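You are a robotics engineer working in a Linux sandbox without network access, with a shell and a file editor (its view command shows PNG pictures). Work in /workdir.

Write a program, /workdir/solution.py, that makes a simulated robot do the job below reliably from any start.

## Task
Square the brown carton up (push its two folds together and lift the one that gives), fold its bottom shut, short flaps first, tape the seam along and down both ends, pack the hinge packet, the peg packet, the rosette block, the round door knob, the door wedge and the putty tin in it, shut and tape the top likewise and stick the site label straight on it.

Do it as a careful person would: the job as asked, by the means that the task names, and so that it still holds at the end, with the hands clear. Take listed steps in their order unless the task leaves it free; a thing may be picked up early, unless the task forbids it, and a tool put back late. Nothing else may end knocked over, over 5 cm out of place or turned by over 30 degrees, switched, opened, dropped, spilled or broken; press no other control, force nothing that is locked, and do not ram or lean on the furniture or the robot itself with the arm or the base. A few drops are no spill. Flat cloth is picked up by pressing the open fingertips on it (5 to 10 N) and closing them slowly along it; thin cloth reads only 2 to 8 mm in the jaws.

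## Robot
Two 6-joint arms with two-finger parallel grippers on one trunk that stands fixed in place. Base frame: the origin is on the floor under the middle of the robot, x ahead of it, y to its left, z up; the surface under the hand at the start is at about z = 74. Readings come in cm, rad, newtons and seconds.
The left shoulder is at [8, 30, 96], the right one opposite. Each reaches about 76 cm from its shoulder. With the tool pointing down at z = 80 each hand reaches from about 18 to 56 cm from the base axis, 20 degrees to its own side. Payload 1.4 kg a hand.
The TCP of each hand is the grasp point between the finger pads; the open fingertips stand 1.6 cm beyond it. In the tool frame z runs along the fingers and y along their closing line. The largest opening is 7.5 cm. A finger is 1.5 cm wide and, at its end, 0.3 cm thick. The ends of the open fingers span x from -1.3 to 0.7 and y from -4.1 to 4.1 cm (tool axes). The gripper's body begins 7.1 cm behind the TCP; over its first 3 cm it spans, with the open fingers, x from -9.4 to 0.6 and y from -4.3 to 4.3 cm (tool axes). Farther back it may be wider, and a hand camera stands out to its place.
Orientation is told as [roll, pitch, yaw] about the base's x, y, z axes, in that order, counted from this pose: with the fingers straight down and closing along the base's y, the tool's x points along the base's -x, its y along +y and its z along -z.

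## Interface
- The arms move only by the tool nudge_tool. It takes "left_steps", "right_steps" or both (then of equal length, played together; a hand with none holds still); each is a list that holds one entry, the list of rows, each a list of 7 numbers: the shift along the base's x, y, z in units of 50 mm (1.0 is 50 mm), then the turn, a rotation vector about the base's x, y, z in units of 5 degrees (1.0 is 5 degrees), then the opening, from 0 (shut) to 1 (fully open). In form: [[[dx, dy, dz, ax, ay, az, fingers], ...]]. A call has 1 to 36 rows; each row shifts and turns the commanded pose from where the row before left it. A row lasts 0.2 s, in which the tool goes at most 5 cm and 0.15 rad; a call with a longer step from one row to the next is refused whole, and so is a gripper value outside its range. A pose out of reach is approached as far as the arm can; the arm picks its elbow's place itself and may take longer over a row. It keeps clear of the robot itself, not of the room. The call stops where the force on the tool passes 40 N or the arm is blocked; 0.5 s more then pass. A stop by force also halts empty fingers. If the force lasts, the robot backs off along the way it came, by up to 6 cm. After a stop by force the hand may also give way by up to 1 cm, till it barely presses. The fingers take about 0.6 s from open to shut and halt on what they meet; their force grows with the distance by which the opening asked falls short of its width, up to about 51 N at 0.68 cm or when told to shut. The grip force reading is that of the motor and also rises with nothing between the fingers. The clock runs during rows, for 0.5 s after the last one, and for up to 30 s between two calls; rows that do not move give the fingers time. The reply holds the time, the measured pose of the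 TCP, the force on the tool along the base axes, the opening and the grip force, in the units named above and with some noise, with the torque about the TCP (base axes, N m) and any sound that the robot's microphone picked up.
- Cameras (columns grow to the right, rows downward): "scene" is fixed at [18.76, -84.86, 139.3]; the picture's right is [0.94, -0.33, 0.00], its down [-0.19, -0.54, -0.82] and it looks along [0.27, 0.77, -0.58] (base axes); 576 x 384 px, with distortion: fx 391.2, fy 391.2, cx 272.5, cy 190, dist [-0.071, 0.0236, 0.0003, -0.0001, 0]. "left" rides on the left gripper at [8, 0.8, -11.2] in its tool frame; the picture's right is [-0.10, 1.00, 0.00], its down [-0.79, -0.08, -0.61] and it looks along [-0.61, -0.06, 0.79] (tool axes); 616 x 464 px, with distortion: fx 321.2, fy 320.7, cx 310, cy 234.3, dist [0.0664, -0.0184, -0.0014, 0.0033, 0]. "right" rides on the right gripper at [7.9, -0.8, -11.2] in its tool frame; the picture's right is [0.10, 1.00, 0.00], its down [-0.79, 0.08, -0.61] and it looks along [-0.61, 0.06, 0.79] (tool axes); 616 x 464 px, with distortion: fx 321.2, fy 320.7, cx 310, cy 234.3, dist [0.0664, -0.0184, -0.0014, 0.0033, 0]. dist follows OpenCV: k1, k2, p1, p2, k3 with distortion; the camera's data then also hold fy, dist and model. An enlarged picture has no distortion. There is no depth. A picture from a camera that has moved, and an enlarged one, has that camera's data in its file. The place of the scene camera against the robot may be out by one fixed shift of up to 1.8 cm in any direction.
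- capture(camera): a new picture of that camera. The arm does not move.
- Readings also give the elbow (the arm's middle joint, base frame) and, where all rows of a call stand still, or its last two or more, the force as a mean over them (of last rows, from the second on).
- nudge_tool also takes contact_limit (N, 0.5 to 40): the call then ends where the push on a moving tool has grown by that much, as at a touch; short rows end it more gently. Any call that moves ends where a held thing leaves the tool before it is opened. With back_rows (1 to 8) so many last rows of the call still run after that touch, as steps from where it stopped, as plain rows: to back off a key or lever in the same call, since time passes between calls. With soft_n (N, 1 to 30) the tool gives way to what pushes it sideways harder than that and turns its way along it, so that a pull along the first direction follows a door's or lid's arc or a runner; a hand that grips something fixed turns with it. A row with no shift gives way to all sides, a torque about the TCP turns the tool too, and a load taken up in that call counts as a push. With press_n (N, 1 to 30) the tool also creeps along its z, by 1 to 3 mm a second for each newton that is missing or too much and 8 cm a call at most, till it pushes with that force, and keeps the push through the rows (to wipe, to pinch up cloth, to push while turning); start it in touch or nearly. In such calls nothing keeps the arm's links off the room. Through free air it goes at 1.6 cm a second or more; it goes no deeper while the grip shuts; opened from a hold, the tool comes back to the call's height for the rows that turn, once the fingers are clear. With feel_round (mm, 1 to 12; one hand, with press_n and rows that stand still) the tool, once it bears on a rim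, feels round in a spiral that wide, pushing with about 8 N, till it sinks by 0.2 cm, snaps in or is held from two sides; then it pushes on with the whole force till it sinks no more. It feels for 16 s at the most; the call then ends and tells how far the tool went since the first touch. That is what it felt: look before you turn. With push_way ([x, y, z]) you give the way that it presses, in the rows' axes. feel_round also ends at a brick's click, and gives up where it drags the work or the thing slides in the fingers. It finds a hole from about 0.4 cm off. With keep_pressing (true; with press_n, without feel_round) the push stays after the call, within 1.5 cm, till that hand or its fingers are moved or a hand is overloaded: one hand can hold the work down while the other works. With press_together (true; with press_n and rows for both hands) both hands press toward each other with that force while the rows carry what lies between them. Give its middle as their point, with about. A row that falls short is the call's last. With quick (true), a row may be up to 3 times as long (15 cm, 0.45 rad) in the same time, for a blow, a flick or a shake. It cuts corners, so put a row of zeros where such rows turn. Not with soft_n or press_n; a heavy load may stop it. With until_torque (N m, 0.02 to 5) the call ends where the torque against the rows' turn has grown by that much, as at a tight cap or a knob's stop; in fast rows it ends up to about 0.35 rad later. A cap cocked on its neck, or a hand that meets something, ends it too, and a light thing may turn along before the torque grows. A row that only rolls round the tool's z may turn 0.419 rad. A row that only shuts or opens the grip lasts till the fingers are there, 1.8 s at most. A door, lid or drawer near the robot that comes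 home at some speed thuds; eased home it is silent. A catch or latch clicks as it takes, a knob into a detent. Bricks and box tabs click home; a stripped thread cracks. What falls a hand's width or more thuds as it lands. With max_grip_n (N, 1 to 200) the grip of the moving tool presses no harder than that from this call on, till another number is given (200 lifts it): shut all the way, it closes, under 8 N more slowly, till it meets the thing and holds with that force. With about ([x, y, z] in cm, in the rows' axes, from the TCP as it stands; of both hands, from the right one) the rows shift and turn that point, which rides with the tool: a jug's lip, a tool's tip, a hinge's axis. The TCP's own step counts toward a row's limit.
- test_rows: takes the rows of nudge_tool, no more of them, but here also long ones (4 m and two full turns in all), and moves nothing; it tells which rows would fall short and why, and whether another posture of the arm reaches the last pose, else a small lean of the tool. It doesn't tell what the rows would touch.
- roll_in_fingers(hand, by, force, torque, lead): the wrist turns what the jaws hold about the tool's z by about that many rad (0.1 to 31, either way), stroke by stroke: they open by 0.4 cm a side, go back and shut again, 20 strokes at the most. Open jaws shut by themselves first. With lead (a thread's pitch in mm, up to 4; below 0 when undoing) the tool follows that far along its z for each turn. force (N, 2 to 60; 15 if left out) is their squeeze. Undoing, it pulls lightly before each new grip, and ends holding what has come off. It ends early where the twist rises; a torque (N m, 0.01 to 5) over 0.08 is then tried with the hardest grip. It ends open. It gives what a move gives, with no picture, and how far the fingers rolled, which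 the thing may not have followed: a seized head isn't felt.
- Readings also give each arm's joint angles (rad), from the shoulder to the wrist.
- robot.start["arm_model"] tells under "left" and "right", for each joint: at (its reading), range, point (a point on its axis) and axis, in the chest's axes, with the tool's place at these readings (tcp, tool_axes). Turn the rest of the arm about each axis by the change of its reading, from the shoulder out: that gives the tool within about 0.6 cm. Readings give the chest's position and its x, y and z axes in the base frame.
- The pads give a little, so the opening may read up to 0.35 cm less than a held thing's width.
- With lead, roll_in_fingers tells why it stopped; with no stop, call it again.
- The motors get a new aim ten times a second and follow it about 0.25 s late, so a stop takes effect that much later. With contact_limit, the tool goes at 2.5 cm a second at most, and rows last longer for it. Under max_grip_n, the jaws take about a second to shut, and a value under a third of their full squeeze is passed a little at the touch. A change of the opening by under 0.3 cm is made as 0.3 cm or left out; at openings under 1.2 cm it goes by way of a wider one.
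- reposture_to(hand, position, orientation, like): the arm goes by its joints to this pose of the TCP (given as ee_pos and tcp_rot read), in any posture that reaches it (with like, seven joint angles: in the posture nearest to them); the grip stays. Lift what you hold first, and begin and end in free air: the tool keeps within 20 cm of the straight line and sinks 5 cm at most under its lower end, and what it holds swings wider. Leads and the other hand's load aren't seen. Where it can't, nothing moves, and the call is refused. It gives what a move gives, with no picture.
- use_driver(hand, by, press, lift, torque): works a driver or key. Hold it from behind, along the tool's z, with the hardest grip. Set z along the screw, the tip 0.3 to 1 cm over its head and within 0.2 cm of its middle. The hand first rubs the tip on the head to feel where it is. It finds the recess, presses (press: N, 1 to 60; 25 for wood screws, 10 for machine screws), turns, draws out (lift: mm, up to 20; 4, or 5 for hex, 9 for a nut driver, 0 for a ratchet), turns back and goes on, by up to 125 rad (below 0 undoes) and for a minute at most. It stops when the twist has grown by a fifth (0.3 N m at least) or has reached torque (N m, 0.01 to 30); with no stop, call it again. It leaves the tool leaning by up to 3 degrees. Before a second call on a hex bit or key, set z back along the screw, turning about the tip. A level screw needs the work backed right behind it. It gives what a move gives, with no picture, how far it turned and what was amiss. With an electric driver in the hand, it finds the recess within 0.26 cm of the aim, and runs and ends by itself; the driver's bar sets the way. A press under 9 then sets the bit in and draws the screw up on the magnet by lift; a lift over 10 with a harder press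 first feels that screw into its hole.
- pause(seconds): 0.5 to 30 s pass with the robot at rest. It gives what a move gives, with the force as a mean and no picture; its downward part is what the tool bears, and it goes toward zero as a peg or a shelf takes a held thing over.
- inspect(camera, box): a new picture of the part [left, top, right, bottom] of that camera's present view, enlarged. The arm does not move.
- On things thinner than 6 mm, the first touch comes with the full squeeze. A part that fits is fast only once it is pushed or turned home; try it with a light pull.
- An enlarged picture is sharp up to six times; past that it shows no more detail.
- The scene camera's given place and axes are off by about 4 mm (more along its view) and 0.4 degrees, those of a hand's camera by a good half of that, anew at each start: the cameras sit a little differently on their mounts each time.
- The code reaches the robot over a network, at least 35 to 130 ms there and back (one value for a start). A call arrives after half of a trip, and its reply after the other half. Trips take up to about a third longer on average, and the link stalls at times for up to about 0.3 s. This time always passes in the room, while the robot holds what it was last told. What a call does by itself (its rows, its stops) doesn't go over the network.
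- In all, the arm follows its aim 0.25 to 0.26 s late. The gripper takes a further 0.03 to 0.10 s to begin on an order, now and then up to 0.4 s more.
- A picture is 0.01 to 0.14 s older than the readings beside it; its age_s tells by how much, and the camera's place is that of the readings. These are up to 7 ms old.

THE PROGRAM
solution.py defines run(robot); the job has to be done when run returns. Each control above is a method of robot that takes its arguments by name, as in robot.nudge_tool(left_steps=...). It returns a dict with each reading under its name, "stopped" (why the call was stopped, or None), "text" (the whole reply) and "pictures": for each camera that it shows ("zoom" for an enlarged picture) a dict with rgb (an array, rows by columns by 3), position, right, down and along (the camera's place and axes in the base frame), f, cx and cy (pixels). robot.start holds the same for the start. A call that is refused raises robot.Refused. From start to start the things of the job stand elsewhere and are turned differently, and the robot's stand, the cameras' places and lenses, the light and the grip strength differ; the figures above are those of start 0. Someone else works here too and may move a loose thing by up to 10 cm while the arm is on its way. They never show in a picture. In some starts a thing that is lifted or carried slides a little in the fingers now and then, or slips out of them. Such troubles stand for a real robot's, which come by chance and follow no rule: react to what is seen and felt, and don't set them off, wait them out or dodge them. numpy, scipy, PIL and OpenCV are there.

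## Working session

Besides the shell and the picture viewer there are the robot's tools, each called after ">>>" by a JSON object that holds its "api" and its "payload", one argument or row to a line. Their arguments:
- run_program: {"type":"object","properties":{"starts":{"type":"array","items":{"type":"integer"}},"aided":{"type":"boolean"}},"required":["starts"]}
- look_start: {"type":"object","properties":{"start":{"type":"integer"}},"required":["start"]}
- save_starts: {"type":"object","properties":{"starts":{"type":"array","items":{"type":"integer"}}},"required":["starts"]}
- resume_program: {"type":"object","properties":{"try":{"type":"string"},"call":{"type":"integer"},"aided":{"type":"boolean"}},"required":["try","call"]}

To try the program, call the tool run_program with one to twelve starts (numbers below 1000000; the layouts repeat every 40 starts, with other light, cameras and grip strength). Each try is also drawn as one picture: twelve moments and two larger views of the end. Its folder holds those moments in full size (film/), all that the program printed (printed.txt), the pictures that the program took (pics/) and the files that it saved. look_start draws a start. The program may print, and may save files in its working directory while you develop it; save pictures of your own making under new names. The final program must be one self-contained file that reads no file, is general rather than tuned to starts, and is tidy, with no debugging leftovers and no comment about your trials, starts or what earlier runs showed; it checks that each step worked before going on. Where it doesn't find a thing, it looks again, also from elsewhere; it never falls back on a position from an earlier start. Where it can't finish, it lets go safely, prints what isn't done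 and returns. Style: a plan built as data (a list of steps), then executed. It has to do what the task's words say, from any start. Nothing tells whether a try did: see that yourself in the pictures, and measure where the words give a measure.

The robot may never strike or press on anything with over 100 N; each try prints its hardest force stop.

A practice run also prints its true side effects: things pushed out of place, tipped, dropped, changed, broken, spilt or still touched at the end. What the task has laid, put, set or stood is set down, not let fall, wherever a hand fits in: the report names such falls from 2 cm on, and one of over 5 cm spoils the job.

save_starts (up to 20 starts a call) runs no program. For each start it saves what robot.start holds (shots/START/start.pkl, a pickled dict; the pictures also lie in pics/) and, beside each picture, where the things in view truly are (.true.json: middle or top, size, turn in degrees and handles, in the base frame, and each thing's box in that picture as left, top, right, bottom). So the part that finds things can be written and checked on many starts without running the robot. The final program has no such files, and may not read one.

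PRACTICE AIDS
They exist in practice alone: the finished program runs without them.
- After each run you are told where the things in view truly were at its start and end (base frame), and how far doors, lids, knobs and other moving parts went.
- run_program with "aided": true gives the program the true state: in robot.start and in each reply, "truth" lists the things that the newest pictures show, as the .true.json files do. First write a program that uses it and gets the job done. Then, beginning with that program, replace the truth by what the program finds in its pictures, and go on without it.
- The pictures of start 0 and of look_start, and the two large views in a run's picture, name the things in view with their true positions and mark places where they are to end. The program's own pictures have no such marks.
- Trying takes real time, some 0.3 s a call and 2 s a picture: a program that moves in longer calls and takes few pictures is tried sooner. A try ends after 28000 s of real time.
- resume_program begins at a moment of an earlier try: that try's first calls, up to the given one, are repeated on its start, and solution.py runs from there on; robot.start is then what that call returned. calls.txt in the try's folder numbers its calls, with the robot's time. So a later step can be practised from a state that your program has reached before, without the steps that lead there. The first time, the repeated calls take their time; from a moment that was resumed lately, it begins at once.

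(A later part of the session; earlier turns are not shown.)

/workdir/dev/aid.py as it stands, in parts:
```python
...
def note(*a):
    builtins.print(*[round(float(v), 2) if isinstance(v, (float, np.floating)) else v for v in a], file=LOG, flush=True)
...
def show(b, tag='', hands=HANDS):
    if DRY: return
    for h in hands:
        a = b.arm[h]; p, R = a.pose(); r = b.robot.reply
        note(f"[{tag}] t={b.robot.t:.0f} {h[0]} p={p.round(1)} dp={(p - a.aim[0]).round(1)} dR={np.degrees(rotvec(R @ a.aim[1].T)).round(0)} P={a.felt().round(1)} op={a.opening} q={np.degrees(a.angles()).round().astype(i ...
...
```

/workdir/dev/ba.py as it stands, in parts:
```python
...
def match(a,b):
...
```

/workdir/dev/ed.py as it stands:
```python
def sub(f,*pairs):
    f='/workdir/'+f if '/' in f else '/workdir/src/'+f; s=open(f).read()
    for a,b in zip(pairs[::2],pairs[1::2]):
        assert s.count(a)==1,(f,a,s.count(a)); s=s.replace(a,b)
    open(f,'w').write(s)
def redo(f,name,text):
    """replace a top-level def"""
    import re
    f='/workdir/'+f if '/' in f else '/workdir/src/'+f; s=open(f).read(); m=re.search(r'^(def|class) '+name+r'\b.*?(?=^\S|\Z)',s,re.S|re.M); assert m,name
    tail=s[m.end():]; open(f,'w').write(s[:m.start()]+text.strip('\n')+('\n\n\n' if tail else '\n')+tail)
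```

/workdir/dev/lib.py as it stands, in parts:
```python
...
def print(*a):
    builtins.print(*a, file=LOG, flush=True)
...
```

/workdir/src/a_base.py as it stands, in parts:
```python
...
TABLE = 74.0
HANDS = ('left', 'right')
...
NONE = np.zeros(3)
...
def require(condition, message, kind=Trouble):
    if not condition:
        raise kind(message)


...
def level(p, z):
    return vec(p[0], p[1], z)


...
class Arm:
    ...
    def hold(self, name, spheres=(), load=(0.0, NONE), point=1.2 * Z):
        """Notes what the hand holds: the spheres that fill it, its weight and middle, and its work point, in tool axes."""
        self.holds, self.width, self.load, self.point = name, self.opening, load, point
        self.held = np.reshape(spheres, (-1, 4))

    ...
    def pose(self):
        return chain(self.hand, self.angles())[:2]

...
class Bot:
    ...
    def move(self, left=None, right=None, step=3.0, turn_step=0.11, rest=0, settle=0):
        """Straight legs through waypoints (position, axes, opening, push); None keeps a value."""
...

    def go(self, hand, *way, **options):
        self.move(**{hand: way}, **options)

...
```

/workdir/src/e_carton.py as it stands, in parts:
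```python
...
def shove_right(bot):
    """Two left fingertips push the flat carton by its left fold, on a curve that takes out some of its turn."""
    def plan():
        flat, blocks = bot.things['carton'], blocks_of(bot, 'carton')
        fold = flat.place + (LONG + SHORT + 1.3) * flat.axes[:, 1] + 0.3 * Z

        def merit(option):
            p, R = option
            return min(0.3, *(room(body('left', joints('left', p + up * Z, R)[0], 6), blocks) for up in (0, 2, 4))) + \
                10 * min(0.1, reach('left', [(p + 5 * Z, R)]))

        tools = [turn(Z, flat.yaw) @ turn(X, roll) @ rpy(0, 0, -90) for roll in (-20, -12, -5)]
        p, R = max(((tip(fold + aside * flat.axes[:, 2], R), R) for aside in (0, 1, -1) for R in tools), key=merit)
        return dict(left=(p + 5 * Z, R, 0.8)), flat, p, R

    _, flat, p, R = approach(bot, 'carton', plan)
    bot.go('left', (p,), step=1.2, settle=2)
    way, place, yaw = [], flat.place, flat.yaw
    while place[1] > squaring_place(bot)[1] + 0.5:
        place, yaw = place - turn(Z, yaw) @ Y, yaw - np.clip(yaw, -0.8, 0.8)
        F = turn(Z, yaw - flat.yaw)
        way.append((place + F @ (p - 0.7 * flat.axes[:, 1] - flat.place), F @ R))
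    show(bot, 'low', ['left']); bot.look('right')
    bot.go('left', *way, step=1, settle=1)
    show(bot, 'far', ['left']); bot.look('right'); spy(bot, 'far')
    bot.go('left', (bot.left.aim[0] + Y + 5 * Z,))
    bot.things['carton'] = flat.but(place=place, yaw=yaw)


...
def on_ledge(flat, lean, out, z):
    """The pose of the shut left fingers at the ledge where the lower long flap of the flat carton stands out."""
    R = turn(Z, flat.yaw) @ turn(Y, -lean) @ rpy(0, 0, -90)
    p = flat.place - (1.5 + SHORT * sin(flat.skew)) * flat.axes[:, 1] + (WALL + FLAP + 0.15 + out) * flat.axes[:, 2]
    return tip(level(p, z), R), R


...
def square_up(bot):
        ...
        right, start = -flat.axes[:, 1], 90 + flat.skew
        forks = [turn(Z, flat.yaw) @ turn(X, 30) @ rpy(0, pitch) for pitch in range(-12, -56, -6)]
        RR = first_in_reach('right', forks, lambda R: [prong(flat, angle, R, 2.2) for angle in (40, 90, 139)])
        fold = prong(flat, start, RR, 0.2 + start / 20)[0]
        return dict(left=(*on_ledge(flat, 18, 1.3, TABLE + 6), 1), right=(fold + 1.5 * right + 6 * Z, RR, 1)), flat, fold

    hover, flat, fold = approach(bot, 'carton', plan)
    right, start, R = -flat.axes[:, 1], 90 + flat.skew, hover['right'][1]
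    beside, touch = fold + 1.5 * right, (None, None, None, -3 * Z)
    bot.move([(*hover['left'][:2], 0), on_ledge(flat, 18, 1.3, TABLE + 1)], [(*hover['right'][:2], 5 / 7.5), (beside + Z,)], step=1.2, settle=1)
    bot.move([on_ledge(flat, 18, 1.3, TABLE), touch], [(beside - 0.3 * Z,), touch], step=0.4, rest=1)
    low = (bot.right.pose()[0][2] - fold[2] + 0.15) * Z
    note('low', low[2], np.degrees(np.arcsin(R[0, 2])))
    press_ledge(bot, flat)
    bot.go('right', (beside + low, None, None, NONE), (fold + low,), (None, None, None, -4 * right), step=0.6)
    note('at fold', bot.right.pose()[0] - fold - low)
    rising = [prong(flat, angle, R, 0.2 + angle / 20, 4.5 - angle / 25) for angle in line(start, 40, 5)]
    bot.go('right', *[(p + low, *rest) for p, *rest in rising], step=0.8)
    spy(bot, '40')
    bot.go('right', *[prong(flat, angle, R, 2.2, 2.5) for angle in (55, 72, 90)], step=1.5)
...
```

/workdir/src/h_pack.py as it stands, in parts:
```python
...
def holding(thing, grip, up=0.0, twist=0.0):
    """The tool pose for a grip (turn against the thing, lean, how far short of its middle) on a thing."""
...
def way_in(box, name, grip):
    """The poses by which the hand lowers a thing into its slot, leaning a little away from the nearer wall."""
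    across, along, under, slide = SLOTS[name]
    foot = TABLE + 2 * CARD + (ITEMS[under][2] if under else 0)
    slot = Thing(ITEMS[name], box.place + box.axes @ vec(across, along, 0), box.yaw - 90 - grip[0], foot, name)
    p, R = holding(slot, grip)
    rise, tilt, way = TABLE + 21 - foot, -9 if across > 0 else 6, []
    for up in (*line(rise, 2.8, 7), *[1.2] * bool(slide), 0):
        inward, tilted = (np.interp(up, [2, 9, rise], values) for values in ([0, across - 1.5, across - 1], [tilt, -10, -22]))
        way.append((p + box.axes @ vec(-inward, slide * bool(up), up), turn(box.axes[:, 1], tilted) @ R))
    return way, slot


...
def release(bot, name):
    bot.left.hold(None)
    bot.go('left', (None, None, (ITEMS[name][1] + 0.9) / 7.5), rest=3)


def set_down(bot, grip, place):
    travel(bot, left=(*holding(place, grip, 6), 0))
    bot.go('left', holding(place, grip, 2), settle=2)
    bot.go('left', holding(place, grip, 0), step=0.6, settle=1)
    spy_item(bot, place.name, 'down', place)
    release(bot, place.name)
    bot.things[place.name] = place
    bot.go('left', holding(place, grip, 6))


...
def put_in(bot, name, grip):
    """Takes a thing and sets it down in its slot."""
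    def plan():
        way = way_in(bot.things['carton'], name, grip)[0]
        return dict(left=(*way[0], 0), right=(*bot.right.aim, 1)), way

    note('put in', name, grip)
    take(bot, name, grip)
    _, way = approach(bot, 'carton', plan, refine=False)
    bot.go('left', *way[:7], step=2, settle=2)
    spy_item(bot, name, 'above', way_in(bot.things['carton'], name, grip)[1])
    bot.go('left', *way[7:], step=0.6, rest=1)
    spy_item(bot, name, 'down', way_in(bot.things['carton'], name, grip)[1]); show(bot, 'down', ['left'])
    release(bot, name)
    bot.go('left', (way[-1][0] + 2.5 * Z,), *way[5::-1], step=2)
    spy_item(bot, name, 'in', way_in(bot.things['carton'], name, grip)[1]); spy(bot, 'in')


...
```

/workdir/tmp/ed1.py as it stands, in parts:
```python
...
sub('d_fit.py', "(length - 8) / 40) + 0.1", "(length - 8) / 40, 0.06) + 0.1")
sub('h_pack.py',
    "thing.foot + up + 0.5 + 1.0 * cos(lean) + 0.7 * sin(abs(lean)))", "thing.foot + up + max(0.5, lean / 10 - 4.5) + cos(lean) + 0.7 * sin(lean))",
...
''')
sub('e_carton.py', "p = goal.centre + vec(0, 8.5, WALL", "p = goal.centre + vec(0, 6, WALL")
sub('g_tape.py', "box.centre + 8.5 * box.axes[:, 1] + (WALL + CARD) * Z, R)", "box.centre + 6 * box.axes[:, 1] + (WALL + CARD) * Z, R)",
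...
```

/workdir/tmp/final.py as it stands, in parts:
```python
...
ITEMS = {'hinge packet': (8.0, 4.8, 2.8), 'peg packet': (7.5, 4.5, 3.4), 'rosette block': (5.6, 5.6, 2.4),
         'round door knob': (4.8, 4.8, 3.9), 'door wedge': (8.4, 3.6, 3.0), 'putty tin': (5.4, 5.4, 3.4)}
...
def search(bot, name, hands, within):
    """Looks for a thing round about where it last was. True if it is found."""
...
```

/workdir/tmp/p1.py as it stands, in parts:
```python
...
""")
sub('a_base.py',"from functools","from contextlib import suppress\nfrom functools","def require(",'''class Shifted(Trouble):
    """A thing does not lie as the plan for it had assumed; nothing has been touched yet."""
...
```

```bash
cd /workdir; cat > tmp/ed3.py <<'EOF'
import sys; sys.path.insert(0, 'dev')
from ed import *
sub('a_base.py', '''    def go(self, hand''', '''    def feel_down(self, *hands):
        """Lowers hands that are nearly in touch till they bear lightly on what lies under them."""
        for _ in range(3):
            aims = {h: level(self.arm[h].aim[0], min(self.arm[h].aim[0][2], self.arm[h].pose()[0][2])) for h in hands}
            self.move(**{h: [(p, None, None, -3 * Z)] for h, p in aims.items()}, step=0.4, rest=1)

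    def go(self, hand''')
sub('e_carton.py', '''    beside, touch = fold + 1.5 * right, (None, None, None, -3 * Z)
''', '''    beside = fold + 1.5 * right
''', '''    bot.move([on_ledge(flat, 18, 1.3, TABLE), touch], [(beside - 0.3 * Z,), touch], step=0.4, rest=1)
''', '''    bot.move([on_ledge(flat, 18, 1.3, TABLE)], [(beside - 0.3 * Z,)], step=0.4)
    bot.feel_down(*HANDS)
''')
sub('h_pack.py', '''    show(bot, 'low', ['left'])
    bot.go('left', (None, None, 0), rest=4)
''', '''    low = bot.left.aim[0]
    bot.feel_down('left')
    sunk = bot.left.pose()[0][2] - low[2]
    note('sunk', sunk)
    require(sunk < 0.7, f'the fingers have come down on the {name}')
    bot.go('left', (low + (sunk + 0.3) * Z, None, None, NONE), (None, None, 0), rest=4)
    show(bot, 'low', ['left'])
''', '''    bot.left.hold(None)
    bot.go('left', (None, None, (ITEMS[name][1] + 0.9) / 7.5), rest=3)''', '''    bot.feel_down('left')
    bot.left.hold(None)
    bot.go('left', (None, None, (ITEMS[name][1] + 0.9) / 7.5, NONE), rest=3)''',
 "bot.go('left', holding(place, grip, 0), step=0.6, settle=1)", "bot.go('left', holding(place, grip, 0), step=0.6)",
 "bot.go('left', *way[7:], step=0.6, rest=1)", "bot.go('left', *way[7:], step=0.6)",
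 "*[1.2] * bool(slide)", "*[0.6] * bool(slide)")
EOF
python3 tmp/ed3.py; cd runs; for s in 82 99; do echo "### $s"; sed -n '/^== 17/,/^== 22/p' 111_start$s/log.txt | grep -v "^\[fail\|heard: rip\|^ *tape\|^\[ *-\?[0-9]" | sed 's/centre err/ce/; s/ lo=.*//' | cut -c1-175 | head -44; done
```

```text
### 82
== 17 swap_ends t=352.0 call=167 cpu=0 mb=485
   <swivel> t=364 xy=[44.6 -4.7] yaw=104 skew=-2 up=[95 96 90 90]
   seen xy=[44.5 -4.6] yaw=-76 skew=-1 up=[90 90 90 90] m=0.07[  0.44   0.69 167.72] | err [-0.1  0.1] 0 sk 1 fl [ 0 -5  0  0] lo [0 0 0 0]
   <swivel> t=380 xy=[44.4 -4.9] yaw=3 skew=-2 up=[90 95 90 90]
   seen xy=[44.3 -5.1] yaw=3 skew=-1 up=[90 90 90 90] m=0.09[  0.55   0.71 143.13] | err [-0.1 -0.2] 0 sk 1 fl [-6 -5  0  0] lo [0 0 0 0]
== 19 set_straight t=383.1 call=181 cpu=5 mb=485
== 20 hold_down t=390.1 call=185 cpu=0 mb=485
   seen gun [ 36.9 -49.6] 25 m=0.09[ 0.51  0.79 74.28] | err [ 0.2 -0.2] -0
   seen gun [ 37.1 -49.6] 25 m=-0.04[ 0.19  0.7  40.53] | err [ 0.4 -0.2] 0
   seen gun [ 37.2 -49.5] 29 m=0.08[ 0.41  0.8  70.88] | err [ 0.5 -0.1] 4
   <taken> t=414  ce [-0.4  0.3  0. ] rot [-0.  0. -1.]
== 21 fetch_gun t=415.5 call=198 cpu=2 mb=485
   sight 0.79 -1.3 0.1
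   <sight> t=423  ce [-0.6 -0.2  0.3] rot [-0.  1. -0.] roller [  0.  -15.2   3.6] P [-1. -0.  1.] xy=[44.5 -5.2] yaw=3 skew=-2 up=[96 95 90 90]
   <roll> t=427  ce [ 0.8 -0.3  0.2] rot [-0.  2. -1.] roller [  0.9 -14.3  -6.7] P [-1. -0.  1.] xy=[44.5 -5.2] yaw=3 skew=-2 up=[96 95 90 90]
   <roll> t=431  ce [ 0.8 -0.1  0.2] rot [-0.  2.  0.] roller [  0.9 -13.6  -1.2] P [-3. -1.  2.] xy=[44.5 -5.2] yaw=3 skew=-2 up=[96 94 90 90]
   <roll> t=435  ce [ 0.7 -0.1  0.2] rot [-0.  2.  0.] roller [  0.5 -10.    1.9] P [-3. -1.  3.] xy=[44.5 -5.2] yaw=3 skew=-2 up=[96 94 90 90]
   !! t=440 heard: snap, rip, rip, rip || 
   <roll> t=440  ce [0.4 0.  0.1] rot [-0.  2.  0.] roller [ 0.7 -1.   0.9] P [-4.  0. -5.] xy=[44.5 -5.2] yaw=3 skew=-2 up=[96 94 90 90]
   !! t=446 heard: snap || 
   <roll> t=446  ce [ 0.8 -0.2  0.3] rot [-0.  2.  0.] roller [  0.9 -16.1   4.2] P [-1.  0.  1.] xy=[44.5 -5.2] yaw=3 skew=-2 up=[96 94 90 90]
   sight 0.75 0.0 0.0
   <sight> t=447  ce [ 0.7 -0.2  0.2] rot [-0.  2.  0.] roller [  0.2 -15.3   2.2] P [-1. -0.  2.] xy=[44.5 -5.2] yaw=3 skew=-2 up=[96 94 90 90]
   <roll> t=451  ce [ 0.7 -0.1  0.2] rot [-0.  1. -0.] roller [  0.7 -14.4  -7.3] P [-3. -1.  3.] xy=[44.5 -5.2] yaw=3 skew=-2 up=[96 94 90 90]
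   <roll> t=455  ce [ 0.8 -0.2  0.2] rot [-0.  1.  0.] roller [  0.7 -13.4  -1.2] P [-1. -0.  1.] xy=[44.5 -5.2] yaw=3 skew=-2 up=[96 94 90 90]
   <roll> t=460  ce [ 1.4 -0.2  0.3] rot [-0.  1. -0.] roller [ 0.3 -9.6  1. ] P [-4. -1.  3.] xy=[44.5 -5.2] yaw=3 skew=-2 up=[96 94 90 90]
   !! t=464 heard: snap, rip, rip, rip || 
   <roll> t=464  ce [ 1.1 -0.   0.2] rot [-0.  2. -0.] roller [1.1 0.2 0.9] P [-3. -0. -6.] xy=[44.5 -5.2] yaw=3 skew=-2 up=[96 94 90 90]
   !! t=470 heard: snap || 
   <roll> t=470  ce [ 1.4 -0.3  0.3] rot [-0.  1. -0.] roller [  0.6 -15.6   3.5] P [-1.  0.  0.] xy=[44.5 -5.2] yaw=3 skew=-2 up=[96 94 90 90]
   sight 0.72 0.6 0.3
   <sight> t=471  ce [ 1.3 -0.2  0.4] rot [-0.  1. -0.] roller [ -0.  -14.9   2. ] P [-1. -1.  1.] xy=[44.5 -5.2] yaw=3 skew=-2 up=[96 94 90 90]
   <roll> t=475  ce [ 0.8 -0.   0.2] rot [-0.  2.  0.] roller [ -0.7 -14.5  -7.3] P [-5. -2.  4.] xy=[44.5 -5.2] yaw=3 skew=-2 up=[96 94 90 90]
   <roll> t=479  ce [ 0.9 -0.2  0.2] rot [-0.  2.  1.] roller [ -0.6 -13.7  -1.6] P [-4. -1.  3.] xy=[44.5 -5.2] yaw=3 skew=-2 up=[96 94 90 90]
   <roll> t=483  ce [ 0.8 -0.1  0.2] rot [-0.  2. -0.] roller [-0.8 -9.7  1.9] P [-4. -1.  3.] xy=[44.5 -5.2] yaw=3 skew=-2 up=[96 94 90 90]
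   !! t=488 heard: snap, rip, rip, rip || 
   <roll> t=488  ce [ 0.6 -0.   0.1] rot [-0.  2.  0.] roller [-0.6 -0.9  0.9] P [-4.  0. -5.] xy=[44.5 -5.2] yaw=3 skew=-2 up=[96 94 90 90]
   !! t=493 heard: snap || 
   <roll> t=493  ce [ 0.8 -0.2  0.2] rot [-0.  2.  0.] roller [ -0.3 -16.1   4.5] P [-1.  0.  0.] xy=[44.5 -5.2] yaw=3 skew=-2 up=[96 94 90 90]
   sight 0.8 0.2 0.0
   <sight> t=495  ce [ 0.9 -0.2  0.3] rot [-0.  2.  0.] roller [  0.4 -15.3   3. ] P [-0.  0.  0.] xy=[44.5 -5.2] yaw=3 skew=-2 up=[96 94 90 90]
   <roll> t=499  ce [ 0.6 -0.3  0.2] rot [-0.  2. -0.] roller [  2.3 -14.7  -7.4] P [-3. -1.  3.] xy=[44.5 -5.2] yaw=3 skew=-2 up=[96 94 90 90]
   <roll> t=503  ce [ 0.7 -0.1  0.2] rot [-0.  2.  0.] roller [  2.5 -13.7  -1.1] P [-2. -0.  2.] xy=[44.5 -5.2] yaw=3 skew=-2 up=[96 94 90 90]
   <roll> t=506  ce [ 0.7 -0.2  0.2] rot [-0.  2.  0.] roller [  2.7 -16.1   3.6] P [-3. -0.  2.] xy=[44.5 -5.2] yaw=3 skew=-2 up=[96 94 90 90]
### 99
== 17 swap_ends t=363.4 call=179 cpu=0 mb=466
   <swivel> t=375 xy=[40.3 -5.3] yaw=105 skew=-2 up=[95 97 90 90]
   seen xy=[40.1 -4.9] yaw=-73 skew=-2 up=[90 90 90 90] m=0.04[  0.33   0.48 242.22] | err [-0.2  0.3] 2 sk 0 fl [ 0 -5  0  0] lo [0 0 0 0]
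   <swivel> t=390 xy=[41.3 -5.2] yaw=5 skew=-2 up=[90 95 90 90]
   seen xy=[41.4 -4.9] yaw=4 skew=-2 up=[90 90 90 90] m=0.04[  0.32   0.48 150.87] | err [0.1 0.3] -1 sk 0 fl [-6 -5  0  0] lo [0 0 0 0]
== 19 set_straight t=394.0 call=193 cpu=4 mb=466
== 20 hold_down t=400.7 call=197 cpu=0 mb=466
   seen gun [ 54.4 -43. ] 46 m=0.10[ 0.56  0.82 64.24] | err [-0.1  0.1] -1
   seen gun [ 55.  -43.2] 47 m=0.05[ 0.3   0.64 38.21] | err [ 0.4 -0.1] 0
   <taken> t=415  ce [-0.2  0.3  0. ] rot [ 0. -0.  0.]
== 21 fetch_gun t=416.7 call=207 cpu=1 mb=466
   !! t=424 stopped in row 30 (right hand): the arm was blocked; the commanded pose is now the measured one || stopped in row 30 (right hand): the arm was blocked; the command
   sight 0.06 -2.2 -2.9
   <sight> t=427  ce [-0.9 -0.1 -1.7] rot [-3. 17.  1.] roller [  5.5 -15.6   3.8] P [-0. -0.  1.] xy=[41.3 -5.2] yaw=5 skew=-2 up=[96 95 90 90]
   !! t=431 stopped in row 2 (right hand): the arm was blocked; the commanded pose is now the measured one || stopped in row 2 (right hand): the arm was blocked; the commanded
   <roll> t=434  ce [-1.  -0.3 -1.9] rot [-3. 18.  1.] roller [  6.4 -14.8  -5.2] P [-2. -1.  2.] xy=[41.4 -5.2] yaw=5 skew=-2 up=[96 95 90 90]
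   <roll> t=437  ce [-0.9 -0.3 -1.8] rot [-3. 17.  1.] roller [  6.4 -12.5   1.7] P [-1. -2.  2.] xy=[41.4 -5.2] yaw=5 skew=-2 up=[96 95 90 90]
   <roll> t=440  ce [-0.9 -0.3 -1.7] rot [-3. 17.  1.] roller [  6.6 -16.2   6.7] P [-2. -0.  2.] xy=[41.4 -5.2] yaw=5 skew=-2 up=[96 95 90 90]
   sight 0.14 -2.2 -2.9
   <sight> t=442  ce [-1.1 -0.1 -1.7] rot [-3. 17.  1.] roller [  5.7 -15.6   4.4] P [-1. -1.  2.] xy=[41.4 -5.2] yaw=5 skew=-2 up=[96 95 90 90]
   !! t=446 stopped in row 2 (right hand): the arm was blocked; the commanded pose is now the measured one || stopped in row 2 (right hand): the arm was blocked; the commanded
   <roll> t=448  ce [-1.  -0.3 -1.9] rot [-3. 17.  0.] roller [  6.  -14.9  -5.5] P [-1. -0.  2.] xy=[41.4 -5.2] yaw=5 skew=-2 up=[96 95 90 90]
   <roll> t=452  ce [-0.8 -0.3 -1.8] rot [-3. 17.  1.] roller [  6.2 -13.    1.4] P [ 0. -1.  1.] xy=[41.5 -5.2] yaw=5 skew=-2 up=[96 95 90 90]
   <roll> t=455  ce [-0.9 -0.2 -1.7] rot [-3. 17.  1.] roller [  6.7 -16.1   6.3] P [-3. -1.  3.] xy=[41.5 -5.2] yaw=5 skew=-2 up=[96 95 90 90]
   sight 0.15 -2.5 -2.9
   <sight> t=457  ce [-1.  -0.1 -1.7] rot [-3. 17.  1.] roller [  5.9 -15.6   4.7] P [-1. -0.  2.] xy=[41.5 -5.2] yaw=5 skew=-2 up=[96 95 90 90]
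   <roll> t=461  ce [-1.  -0.3 -2. ] rot [-3. 17.  1.] roller [  4.9 -14.8  -5.1] P [-2. -0.  2.] xy=[41.5 -5.2] yaw=5 skew=-2 up=[96 95 90 90]
   <roll> t=465  ce [-0.9 -0.2 -1.8] rot [-3. 17.  1.] roller [  4.5 -13.3   1. ] P [-0. -0.  1.] xy=[41.5 -5.2] yaw=5 skew=-2 up=[96 95 90 90]
   <roll> t=468  ce [-0.9 -0.3 -1.7] rot [-3. 17.  1.] roller [  4.9 -16.    6. ] P [-2. -0.  2.] xy=[41.5 -5.2] yaw=5 skew=-2 up=[96 95 90 90]
   sight 0.11 -1.3 -2.9
   <sight> t=470  ce [-0.8 -0.3 -1.7] rot [-3. 17.  1.] roller [  5.5 -15.6   5.2] P [ 3.  1. -2.] xy=[41.5 -5.2] yaw=5 skew=-2 up=[96 95 90 90]
   <roll> t=474  ce [-1.   0.  -1.9] rot [-3. 17.  1.] roller [  7.8 -15.1  -4.8] P [1. 0. 1.] xy=[41.5 -5.2] yaw=5 skew=-2 up=[96 95 90 90]
   <roll> t=478  ce [-0.9 -0.4 -1.8] rot [-3. 17.  1.] roller [  7.8 -12.7   1.7] P [-1. -1.  1.] xy=[41.5 -5.2] yaw=5 skew=-2 up=[96 95 90 90]
   <roll> t=481  ce [-1.  -0.3 -1.7] rot [-3. 17.  1.] roller [  8.2 -16.    6.8] P [-2. -1.  2.] xy=[41.5 -5.2] yaw=5 skew=-2 up=[96 95 90 90]
FAILED in 22 lay_tape t=481 call=246 Trouble('the tape does not stick')  | lay_tape:1821
   <over> t=495  ce [-0.5  0.2 -1.8] rot [-3. 14. -0.]
   <laid>  off [ 1.9 -0.5  0. ] yaw -3.34 tilt 0
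   seen xy=[41.2 -5.2] yaw=5 skew=-2 up=[90 90 90 90] m=0.06[  0.53   0.46 140.5 ] | err [-0.3  0. ] -0 sk 0 fl [-6 -5  0  0] lo [0 0 0 0]
== -1 recover t=509.5 call=259 cpu=2 mb=466
== 19 set_straight t=509.5 call=259 cpu=0 mb=466
== 20 hold_down t=516.1 call=263 cpu=0 mb=466
   seen gun [ 55.3 -43.8] 42 m=0.09[ 0.53  0.8  66.59] | err [-0.1 -0. ] -1
   seen gun [ 55.8 -43.8] 43 m=0.01[ 0.24  0.67 35.79] | err [0.4 0. ] -0
   <taken> t=531  ce [-0.2  0.2  0. ] rot [ 0. -0. -0.]
```

```bash
cd /workdir/runs; cat > ../tmp/tp.py <<'EOF'
import re,sys,glob
for f in sorted(sum([glob.glob(f'/workdir/runs/{r}*/log.txt') for r in sys.argv[1:]],[])):
    cur=None
    for l in open(f):
        if l.startswith('   sight'):
            if cur: print(cur)
            cur=f.split('/')[-2][:11]+' '+' '.join(l.split()[1:]).ljust(14)
        elif cur is not None:
            m=re.match(r'\s+<(roll|sight)>.*err \[(.*?)\] rot \[(.*?)\] roller \[(.*?)\]',l)
            if m and m[1]=='roll': cur+=' |'+' '.join(m[4].split()).rjust(14)
            if m and m[1]=='roll' and cur.count('|')==3: cur+=' r'+','.join(x.rstrip('.') for x in m[3].split())
            h=re.search(r'heard: ([a-z, ]*)',l)
            if h: cur+=' '+''.join(w[0].upper() for w in h[1].replace(',',' ').split())
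            if '<end>' in l or l.startswith(('==','FAILED')): print(cur[:150]); cur=None
EOF
python3 ../tmp/tp.py 111; cd ..; grep -n "def spy_gun" -A16 dev/truth.py | cut -c1-260
```

```text
111_start82 0.75 -0.9 0.1  | 0.6 -15. -7.2 R |0.5 -13.8 -0.7 | 0.2 -10.6 2.4 r-0,2,1 RRR |  0.6 -1.7 0.9 R RR
111_start82 0.79 -1.3 0.1  |0.9 -14.3 -6.7 R |0.9 -13.6 -1.2 |  0.5 -10. 1.9 r-0,2,0 SRRR |   0.7 -1. 0.9 S | 0.9 -16.1 4.2
111_start82 0.75 0.0 0.0   |0.7 -14.4 -7.3 R |0.7 -13.4 -1.2 |   0.3 -9.6 1. r-0,1,-0 SRRR |   1.1 0.2 0.9 S | 0.6 -15.6 3.5
111_start82 0.72 0.6 0.3   |-0.7 -14.5 -7.3 R |-0.6 -13.7 -1.6 | -0.8 -9.7 1.9 r-0,2,-0 SRRR | -0.6 -0.9 0.9 S |-0.3 -16.1 4.5
111_start82 0.8 0.2 0.0    |2.3 -14.7 -7.4 |2.5 -13.7 -1.1 | 2.7 -16.1 3.6 r-0,2,0
111_start82 0.77 -1.3 0.3  |0.5 -14.4 -7.2 R |0.6 -13.4 -1.2 |   0.5 -10. 2. r-0,2,0 RRR |  0.7 -0.9 0.9 RR
111_start82 0.73 -1.0 0.3  |1.1 -14.8 -6.6 RSRR | 1. -13.5 -0.1 | 0.7 -10.4 2.5 r-0,2,1 RRR |   0.6 -1.3 1. RR
111_start82 0.69 -0.9 0.3  |1.4 -14.6 -6.6 RSRR |1.2 -13.5 -0.7 |   1. -9.7 2.3 r-0,2,-0 RRR |  0.9 -0.7 0.9 RR
111_start87 0.75 -0.6 -2.2 |-0.9 -15.9 -7.6 |-0.9 -13.8 -1.1 |-0.8 -17.1 4.3 r-0,1,1
111_start87 0.75 0.1 -0.1  |-1. -15.9 -7.2 |-1. -13.9 -0.9 |-0.7 -17.1 4.7 r-0,1,1
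111_start87 0.74 0.0 0.0   |-2.1 -15.8 -6.2 |-2.1 -14.1 -1.2 | -2.1 -17. 4.9 r-0,1,0
111_start87 0.74 0.1 0.0   |0.8 -15.8 -6.8 RR | 0.8 -13.8 -0. |  0.8 -11.3 3. r-0,1,1 RRR |  0.7 -2.1 0.9 RR
111_start87 0.74 -0.8 -0.5 |0.8 -15.1 -6.9 R | 1. -13.6 -0.3 | 0.9 -10.4 3.1 r-0,1,1 RRR |  0.3 -0.9 0.9 RR
111_start87 0.74 -0.9 -0.3 |-0. -14.7 -6.4 RSR |-0.1 -14.3 -0.8 |-0.2 -10.8 2.7 r-0,2,1 RRR | -0.1 -1.6 0.9 RR
111_start87 0.78 -0.6 -1.7 |0.3 -14.7 -6.9 RSRR |0.6 -13.4 -0.3 |  0.6 -9.9 3.1 r-0,0,1 RRR |  0.2 -0.9 0.9 RR
111_start89 0.74 -0.6 0.3  | 0.3 -15. -7.3 R | 0.3 -13.8 -1. | 0.5 -10.1 3.1 r-0,2,0 RRR |  0.4 -1.3 0.9 RR
111_start89 0.75 -0.5 0.2  |0.4 -14.2 -7.3 R | 0.3 -13.5 -1. |  -0. -9.8 1.9 r-0,1,1 SRRR |  0.3 -0.9 0.9 S | 0.3 -15.5 4.5
111_start89 0.75 0.0 0.1   | 0.7 -14.4 -7. R | 0.6 -13.5 -1. |   0.2 -9.7 2. r-0,2,1 RRR |  0.6 -0.7 0.9 RR
111_start89 0.71 -0.7 -2.7 | 0.3 -15. -7.2 RSR |0.5 -13.5 -0.7 | 0.7 -10.3 2.3 r-0,2,0 RRR |  0.2 -1.1 0.9 RR
111_start89 0.73 -0.5 0.2  |0.6 -14.5 -6.8 RSRR |1.1 -13.7 -0.6 |  0.5 -9.6 2.3 r-0,1,0 RRR |   0.8 -0.6 1. RR
111_start90 0.71 -0.6 0.6  |0.4 -15.8 -7.5 R | 0.4 -14.2 -1. | 0.3 -11.4 2.4 r-0,2,1 RRR |  0.5 -1.9 0.9 RRR
111_start90 0.7 -0.9 -1.0  |0.6 -14.7 -7.8 R |0.5 -13.5 -1.5 | 0.8 -10.4 2.3 r-0,2,0 RRR |  1.1 -1.1 0.9 RR
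111_start90 0.71 -1.2 0.7  |0.6 -15.3 -7.2 RSR |0.9 -13.6 -0.5 | 0.9 -10.4 2.9 r-0,2,0 RRR |  0.7 -1.1 0.9 RR
111_start90 0.66 -1.1 0.4  |1.2 -14.5 -6.6 RSR |1.2 -13.5 -0.5 | 0.8 -10.1 2.5 r-0,1,0 RRR |  0.7 -0.8 0.9 RR
111_start91 0.77 -0.5 -0.8 |0.5 -14.5 -7.7 R |0.1 -13.5 -1.4 |   0.2 -10. 2. r-0,2,1 RRR |  0.1 -0.2 0.9 RR
111_start91 0.71 -0.9 -0.5 |0.4 -14.6 -6.8 R |-0.1 -13.6 -1.1 | -0.1 -9.7 2.4 r-0,1,0 SRRR | -0.2 -0.1 0.9 S | 0.1 -16.2 4.9
111_start91 0.77 0.1 0.0   | 0. -14.8 -7.2 R |-0.2 -13.6 -0.9 |  -0.5 -9.8 2. r-0,1,1 RRRR | -0.6 -0.4 0.8 RR
111_start91 0.75 -0.9 -0.8 |-0.3 -15.5 -7.3 RSR |-0.6 -13.9 -0.9 |-0.6 -10.9 1.8 r-0,1,0 RRR | -0.3 -1.1 0.9 RR
111_start91 0.78 -0.6 -0.2 |1.2 -14.9 -6.8 RSRR |0.6 -13.8 -0.4 | -0.2 -9.9 1.8 r-0,1,0 RRR |  0.4 -0.2 0.9 RR
111_start94 0.74 -0.4 -0.6 |-0.2 -15.4 -6.3 RR |-0.2 -13.9 -0. |  0. -11.2 4.1 r-0,1,0 RRR | -0.5 -2.2 0.8 RR
111_start94 0.69 -0.9 -1.0 |0.5 -14.8 -7.1 R |0.6 -13.4 -0.7 | 0.3 -10.3 2.7 r0,-0,0 RRR |  0.6 -0.7 0.9 RR
111_start94 0.74 -1.0 -0.6 |-1.4 -14.7 -6.9 RSRR |-0.5 -13.1 0.3 |-1.2 -10.5 2.8 r-0,0,0 RRR |  -0.8 -1. 0.9 RR
111_start94 0.68 -1.0 -0.8 |0.4 -14.1 -6.5 RSRR |0.6 -13.5 -0.5 |  0.5 -10. 2.7 r-0,0,0 RRR |  0.3 -0.8 0.9 RR
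111_start95 0.75 -0.7 0.1  |-0.3 -15.9 -6.9 RR |0.1 -14.2 -0.4 | 0.2 -11.2 3.3 r-0,2,1 RRR | -0.1 -1.9 0.9 RR
111_start95 0.73 -0.5 -0.1 |0.5 -15.1 -7.2 R |1.2 -13.7 -0.4 |  0.8 -10.4 3. r-0,1,1 RRR |  0.5 -1.4 0.8 RR
111_start95 0.7 -0.7 0.1   |1.1 -14.9 -5.5 RSRR |  1. -13.6 0.6 | 0.5 -10.1 3.1 r-0,2,1 RRR |  -0. -1.5 0.9 RR
111_start95 0.69 -0.6 -0.2 | 0.7 -14.2 -6. RSRR |  0.8 -13. 0.2 |   0.7 -9.9 3. r-0,1,1 RRR |  0.2 -0.8 0.9 RR
111_start99 0.64 -0.7 -0.3 | 0.2 -15. -7.5 RR |0.4 -13.6 -0.5 |  0.5 -10.5 3. r-0,1,0 RRR |  0.3 -1.4 0.8 RR
111_start99 0.06 -2.2 -2.9 |6.4 -14.8 -5.2 | 6.4 -12.5 1.7 | 6.6 -16.2 6.7 r-3,17,1
111_start99 0.14 -2.2 -2.9 | 6. -14.9 -5.5 |  6.2 -13. 1.4 | 6.7 -16.1 6.3 r-3,17,1
111_start99 0.15 -2.5 -2.9 |4.9 -14.8 -5.1 |  4.5 -13.3 1. |   4.9 -16. 6. r-3,17,1
111_start99 0.11 -1.3 -2.9 |7.8 -15.1 -4.8 | 7.8 -12.7 1.7 |  8.2 -16. 6.8 r-3,17,1
111_start99 0.7 -0.4 -0.1  |0.3 -14.5 -7.1 R |0.5 -13.6 -0.9 |  0.4 -9.8 2.9 r-0,1,0 RRR |  0.2 -0.7 0.8 RR
111_start99 0.7 -0.6 -0.4  |0.6 -15.1 -7.2 RSR |0.6 -13.4 -0.7 | 0.6 -10.8 2.4 r-0,1,0 RRR |   0.7 -1.2 1. RR
111_start99 0.72 -0.7 -0.5 |0.9 -14.2 -6.5 RSRR |0.9 -13.3 -0.3 |  0.9 -9.5 2.7 r-0,1,1 RRR |  0.7 -0.3 0.9 RR
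65:def spy_gun(bot, tag):
66-    if DRY or 'blue tape gun' not in bot.robot.truth: return
67-    g = bot.robot.truth['blue tape gun']; tf = bot.known['tf']; M = lambda p: turn(Z, tf[2]) @ vec(*p) + vec(*tf[:2], 0); c = M(g['centre']); fresh = '' if 'blue tape gun' in bot.robot.fresh else 'STALE'
68-    if 'gun' in bot.things: return note(f'   <{tag}>', fresh, 'off', (c - bot.things['gun'].centre).round(1), 'yaw', wrap(g['yaw'] + tf[2] - bot.things['gun'].yaw), 'tilt', g['tilt'])
69-    p, R = bot.right.pose(); shift, axes = bot.known['gun in hand']; G = R @ axes; o = p + R @ shift
70-    d = M(g['handles'][0]) - c; r = np.cross(unit(G @ vec(-9.3, -1.74, 0)), unit(d)); true = c + spin(r) @ G @ ROLLER
71-    t = true_carton(bot.robot, bot.things['carton']); box = to_robot(bot, t[0]); top = level(box.centre, bot.things['carton'].centre[2]) + (WALL + CARD) * Z
72-    note(f'   <{tag}> t={bot.robot.t:.0f}', fresh, 'centre err', (G.T @ (c - o)).round(1), 'rot', np.degrees(G.T @ r).round(), *(('roller', (box.axes.T @ (true - top)).round(1), 'P', bot.right.felt().round(), tell(to_robot(bot, t[0]), *t[1:])) if G[2, 0] < 
73-def spy_item(bot, name, tag, want):
74-    P = bot.robot
75-    if DRY or name not in P.truth: return
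76-    t = to_robot(bot, true_thing(P.truth, name)); F = want.axes if TURNS[name] else np.eye(3)
77-    note(f'   <{tag}> t={P.t:.0f}', name[:5], '' if name in P.fresh else 'STALE', 'err', ((t.centre - want.centre) @ np.eye(3))[:2].round(1), 'dz', t.foot - want.foot, 'yaw', round(wrap(t.yaw - want.yaw, TURNS[name] or 1e-3)), 'tilt', P.truth[name].get('til
78-def spy_label(bot, tag, box=None):
79-    if DRY: return
80-    P = bot.robot
81-    if not P.truth: return
```

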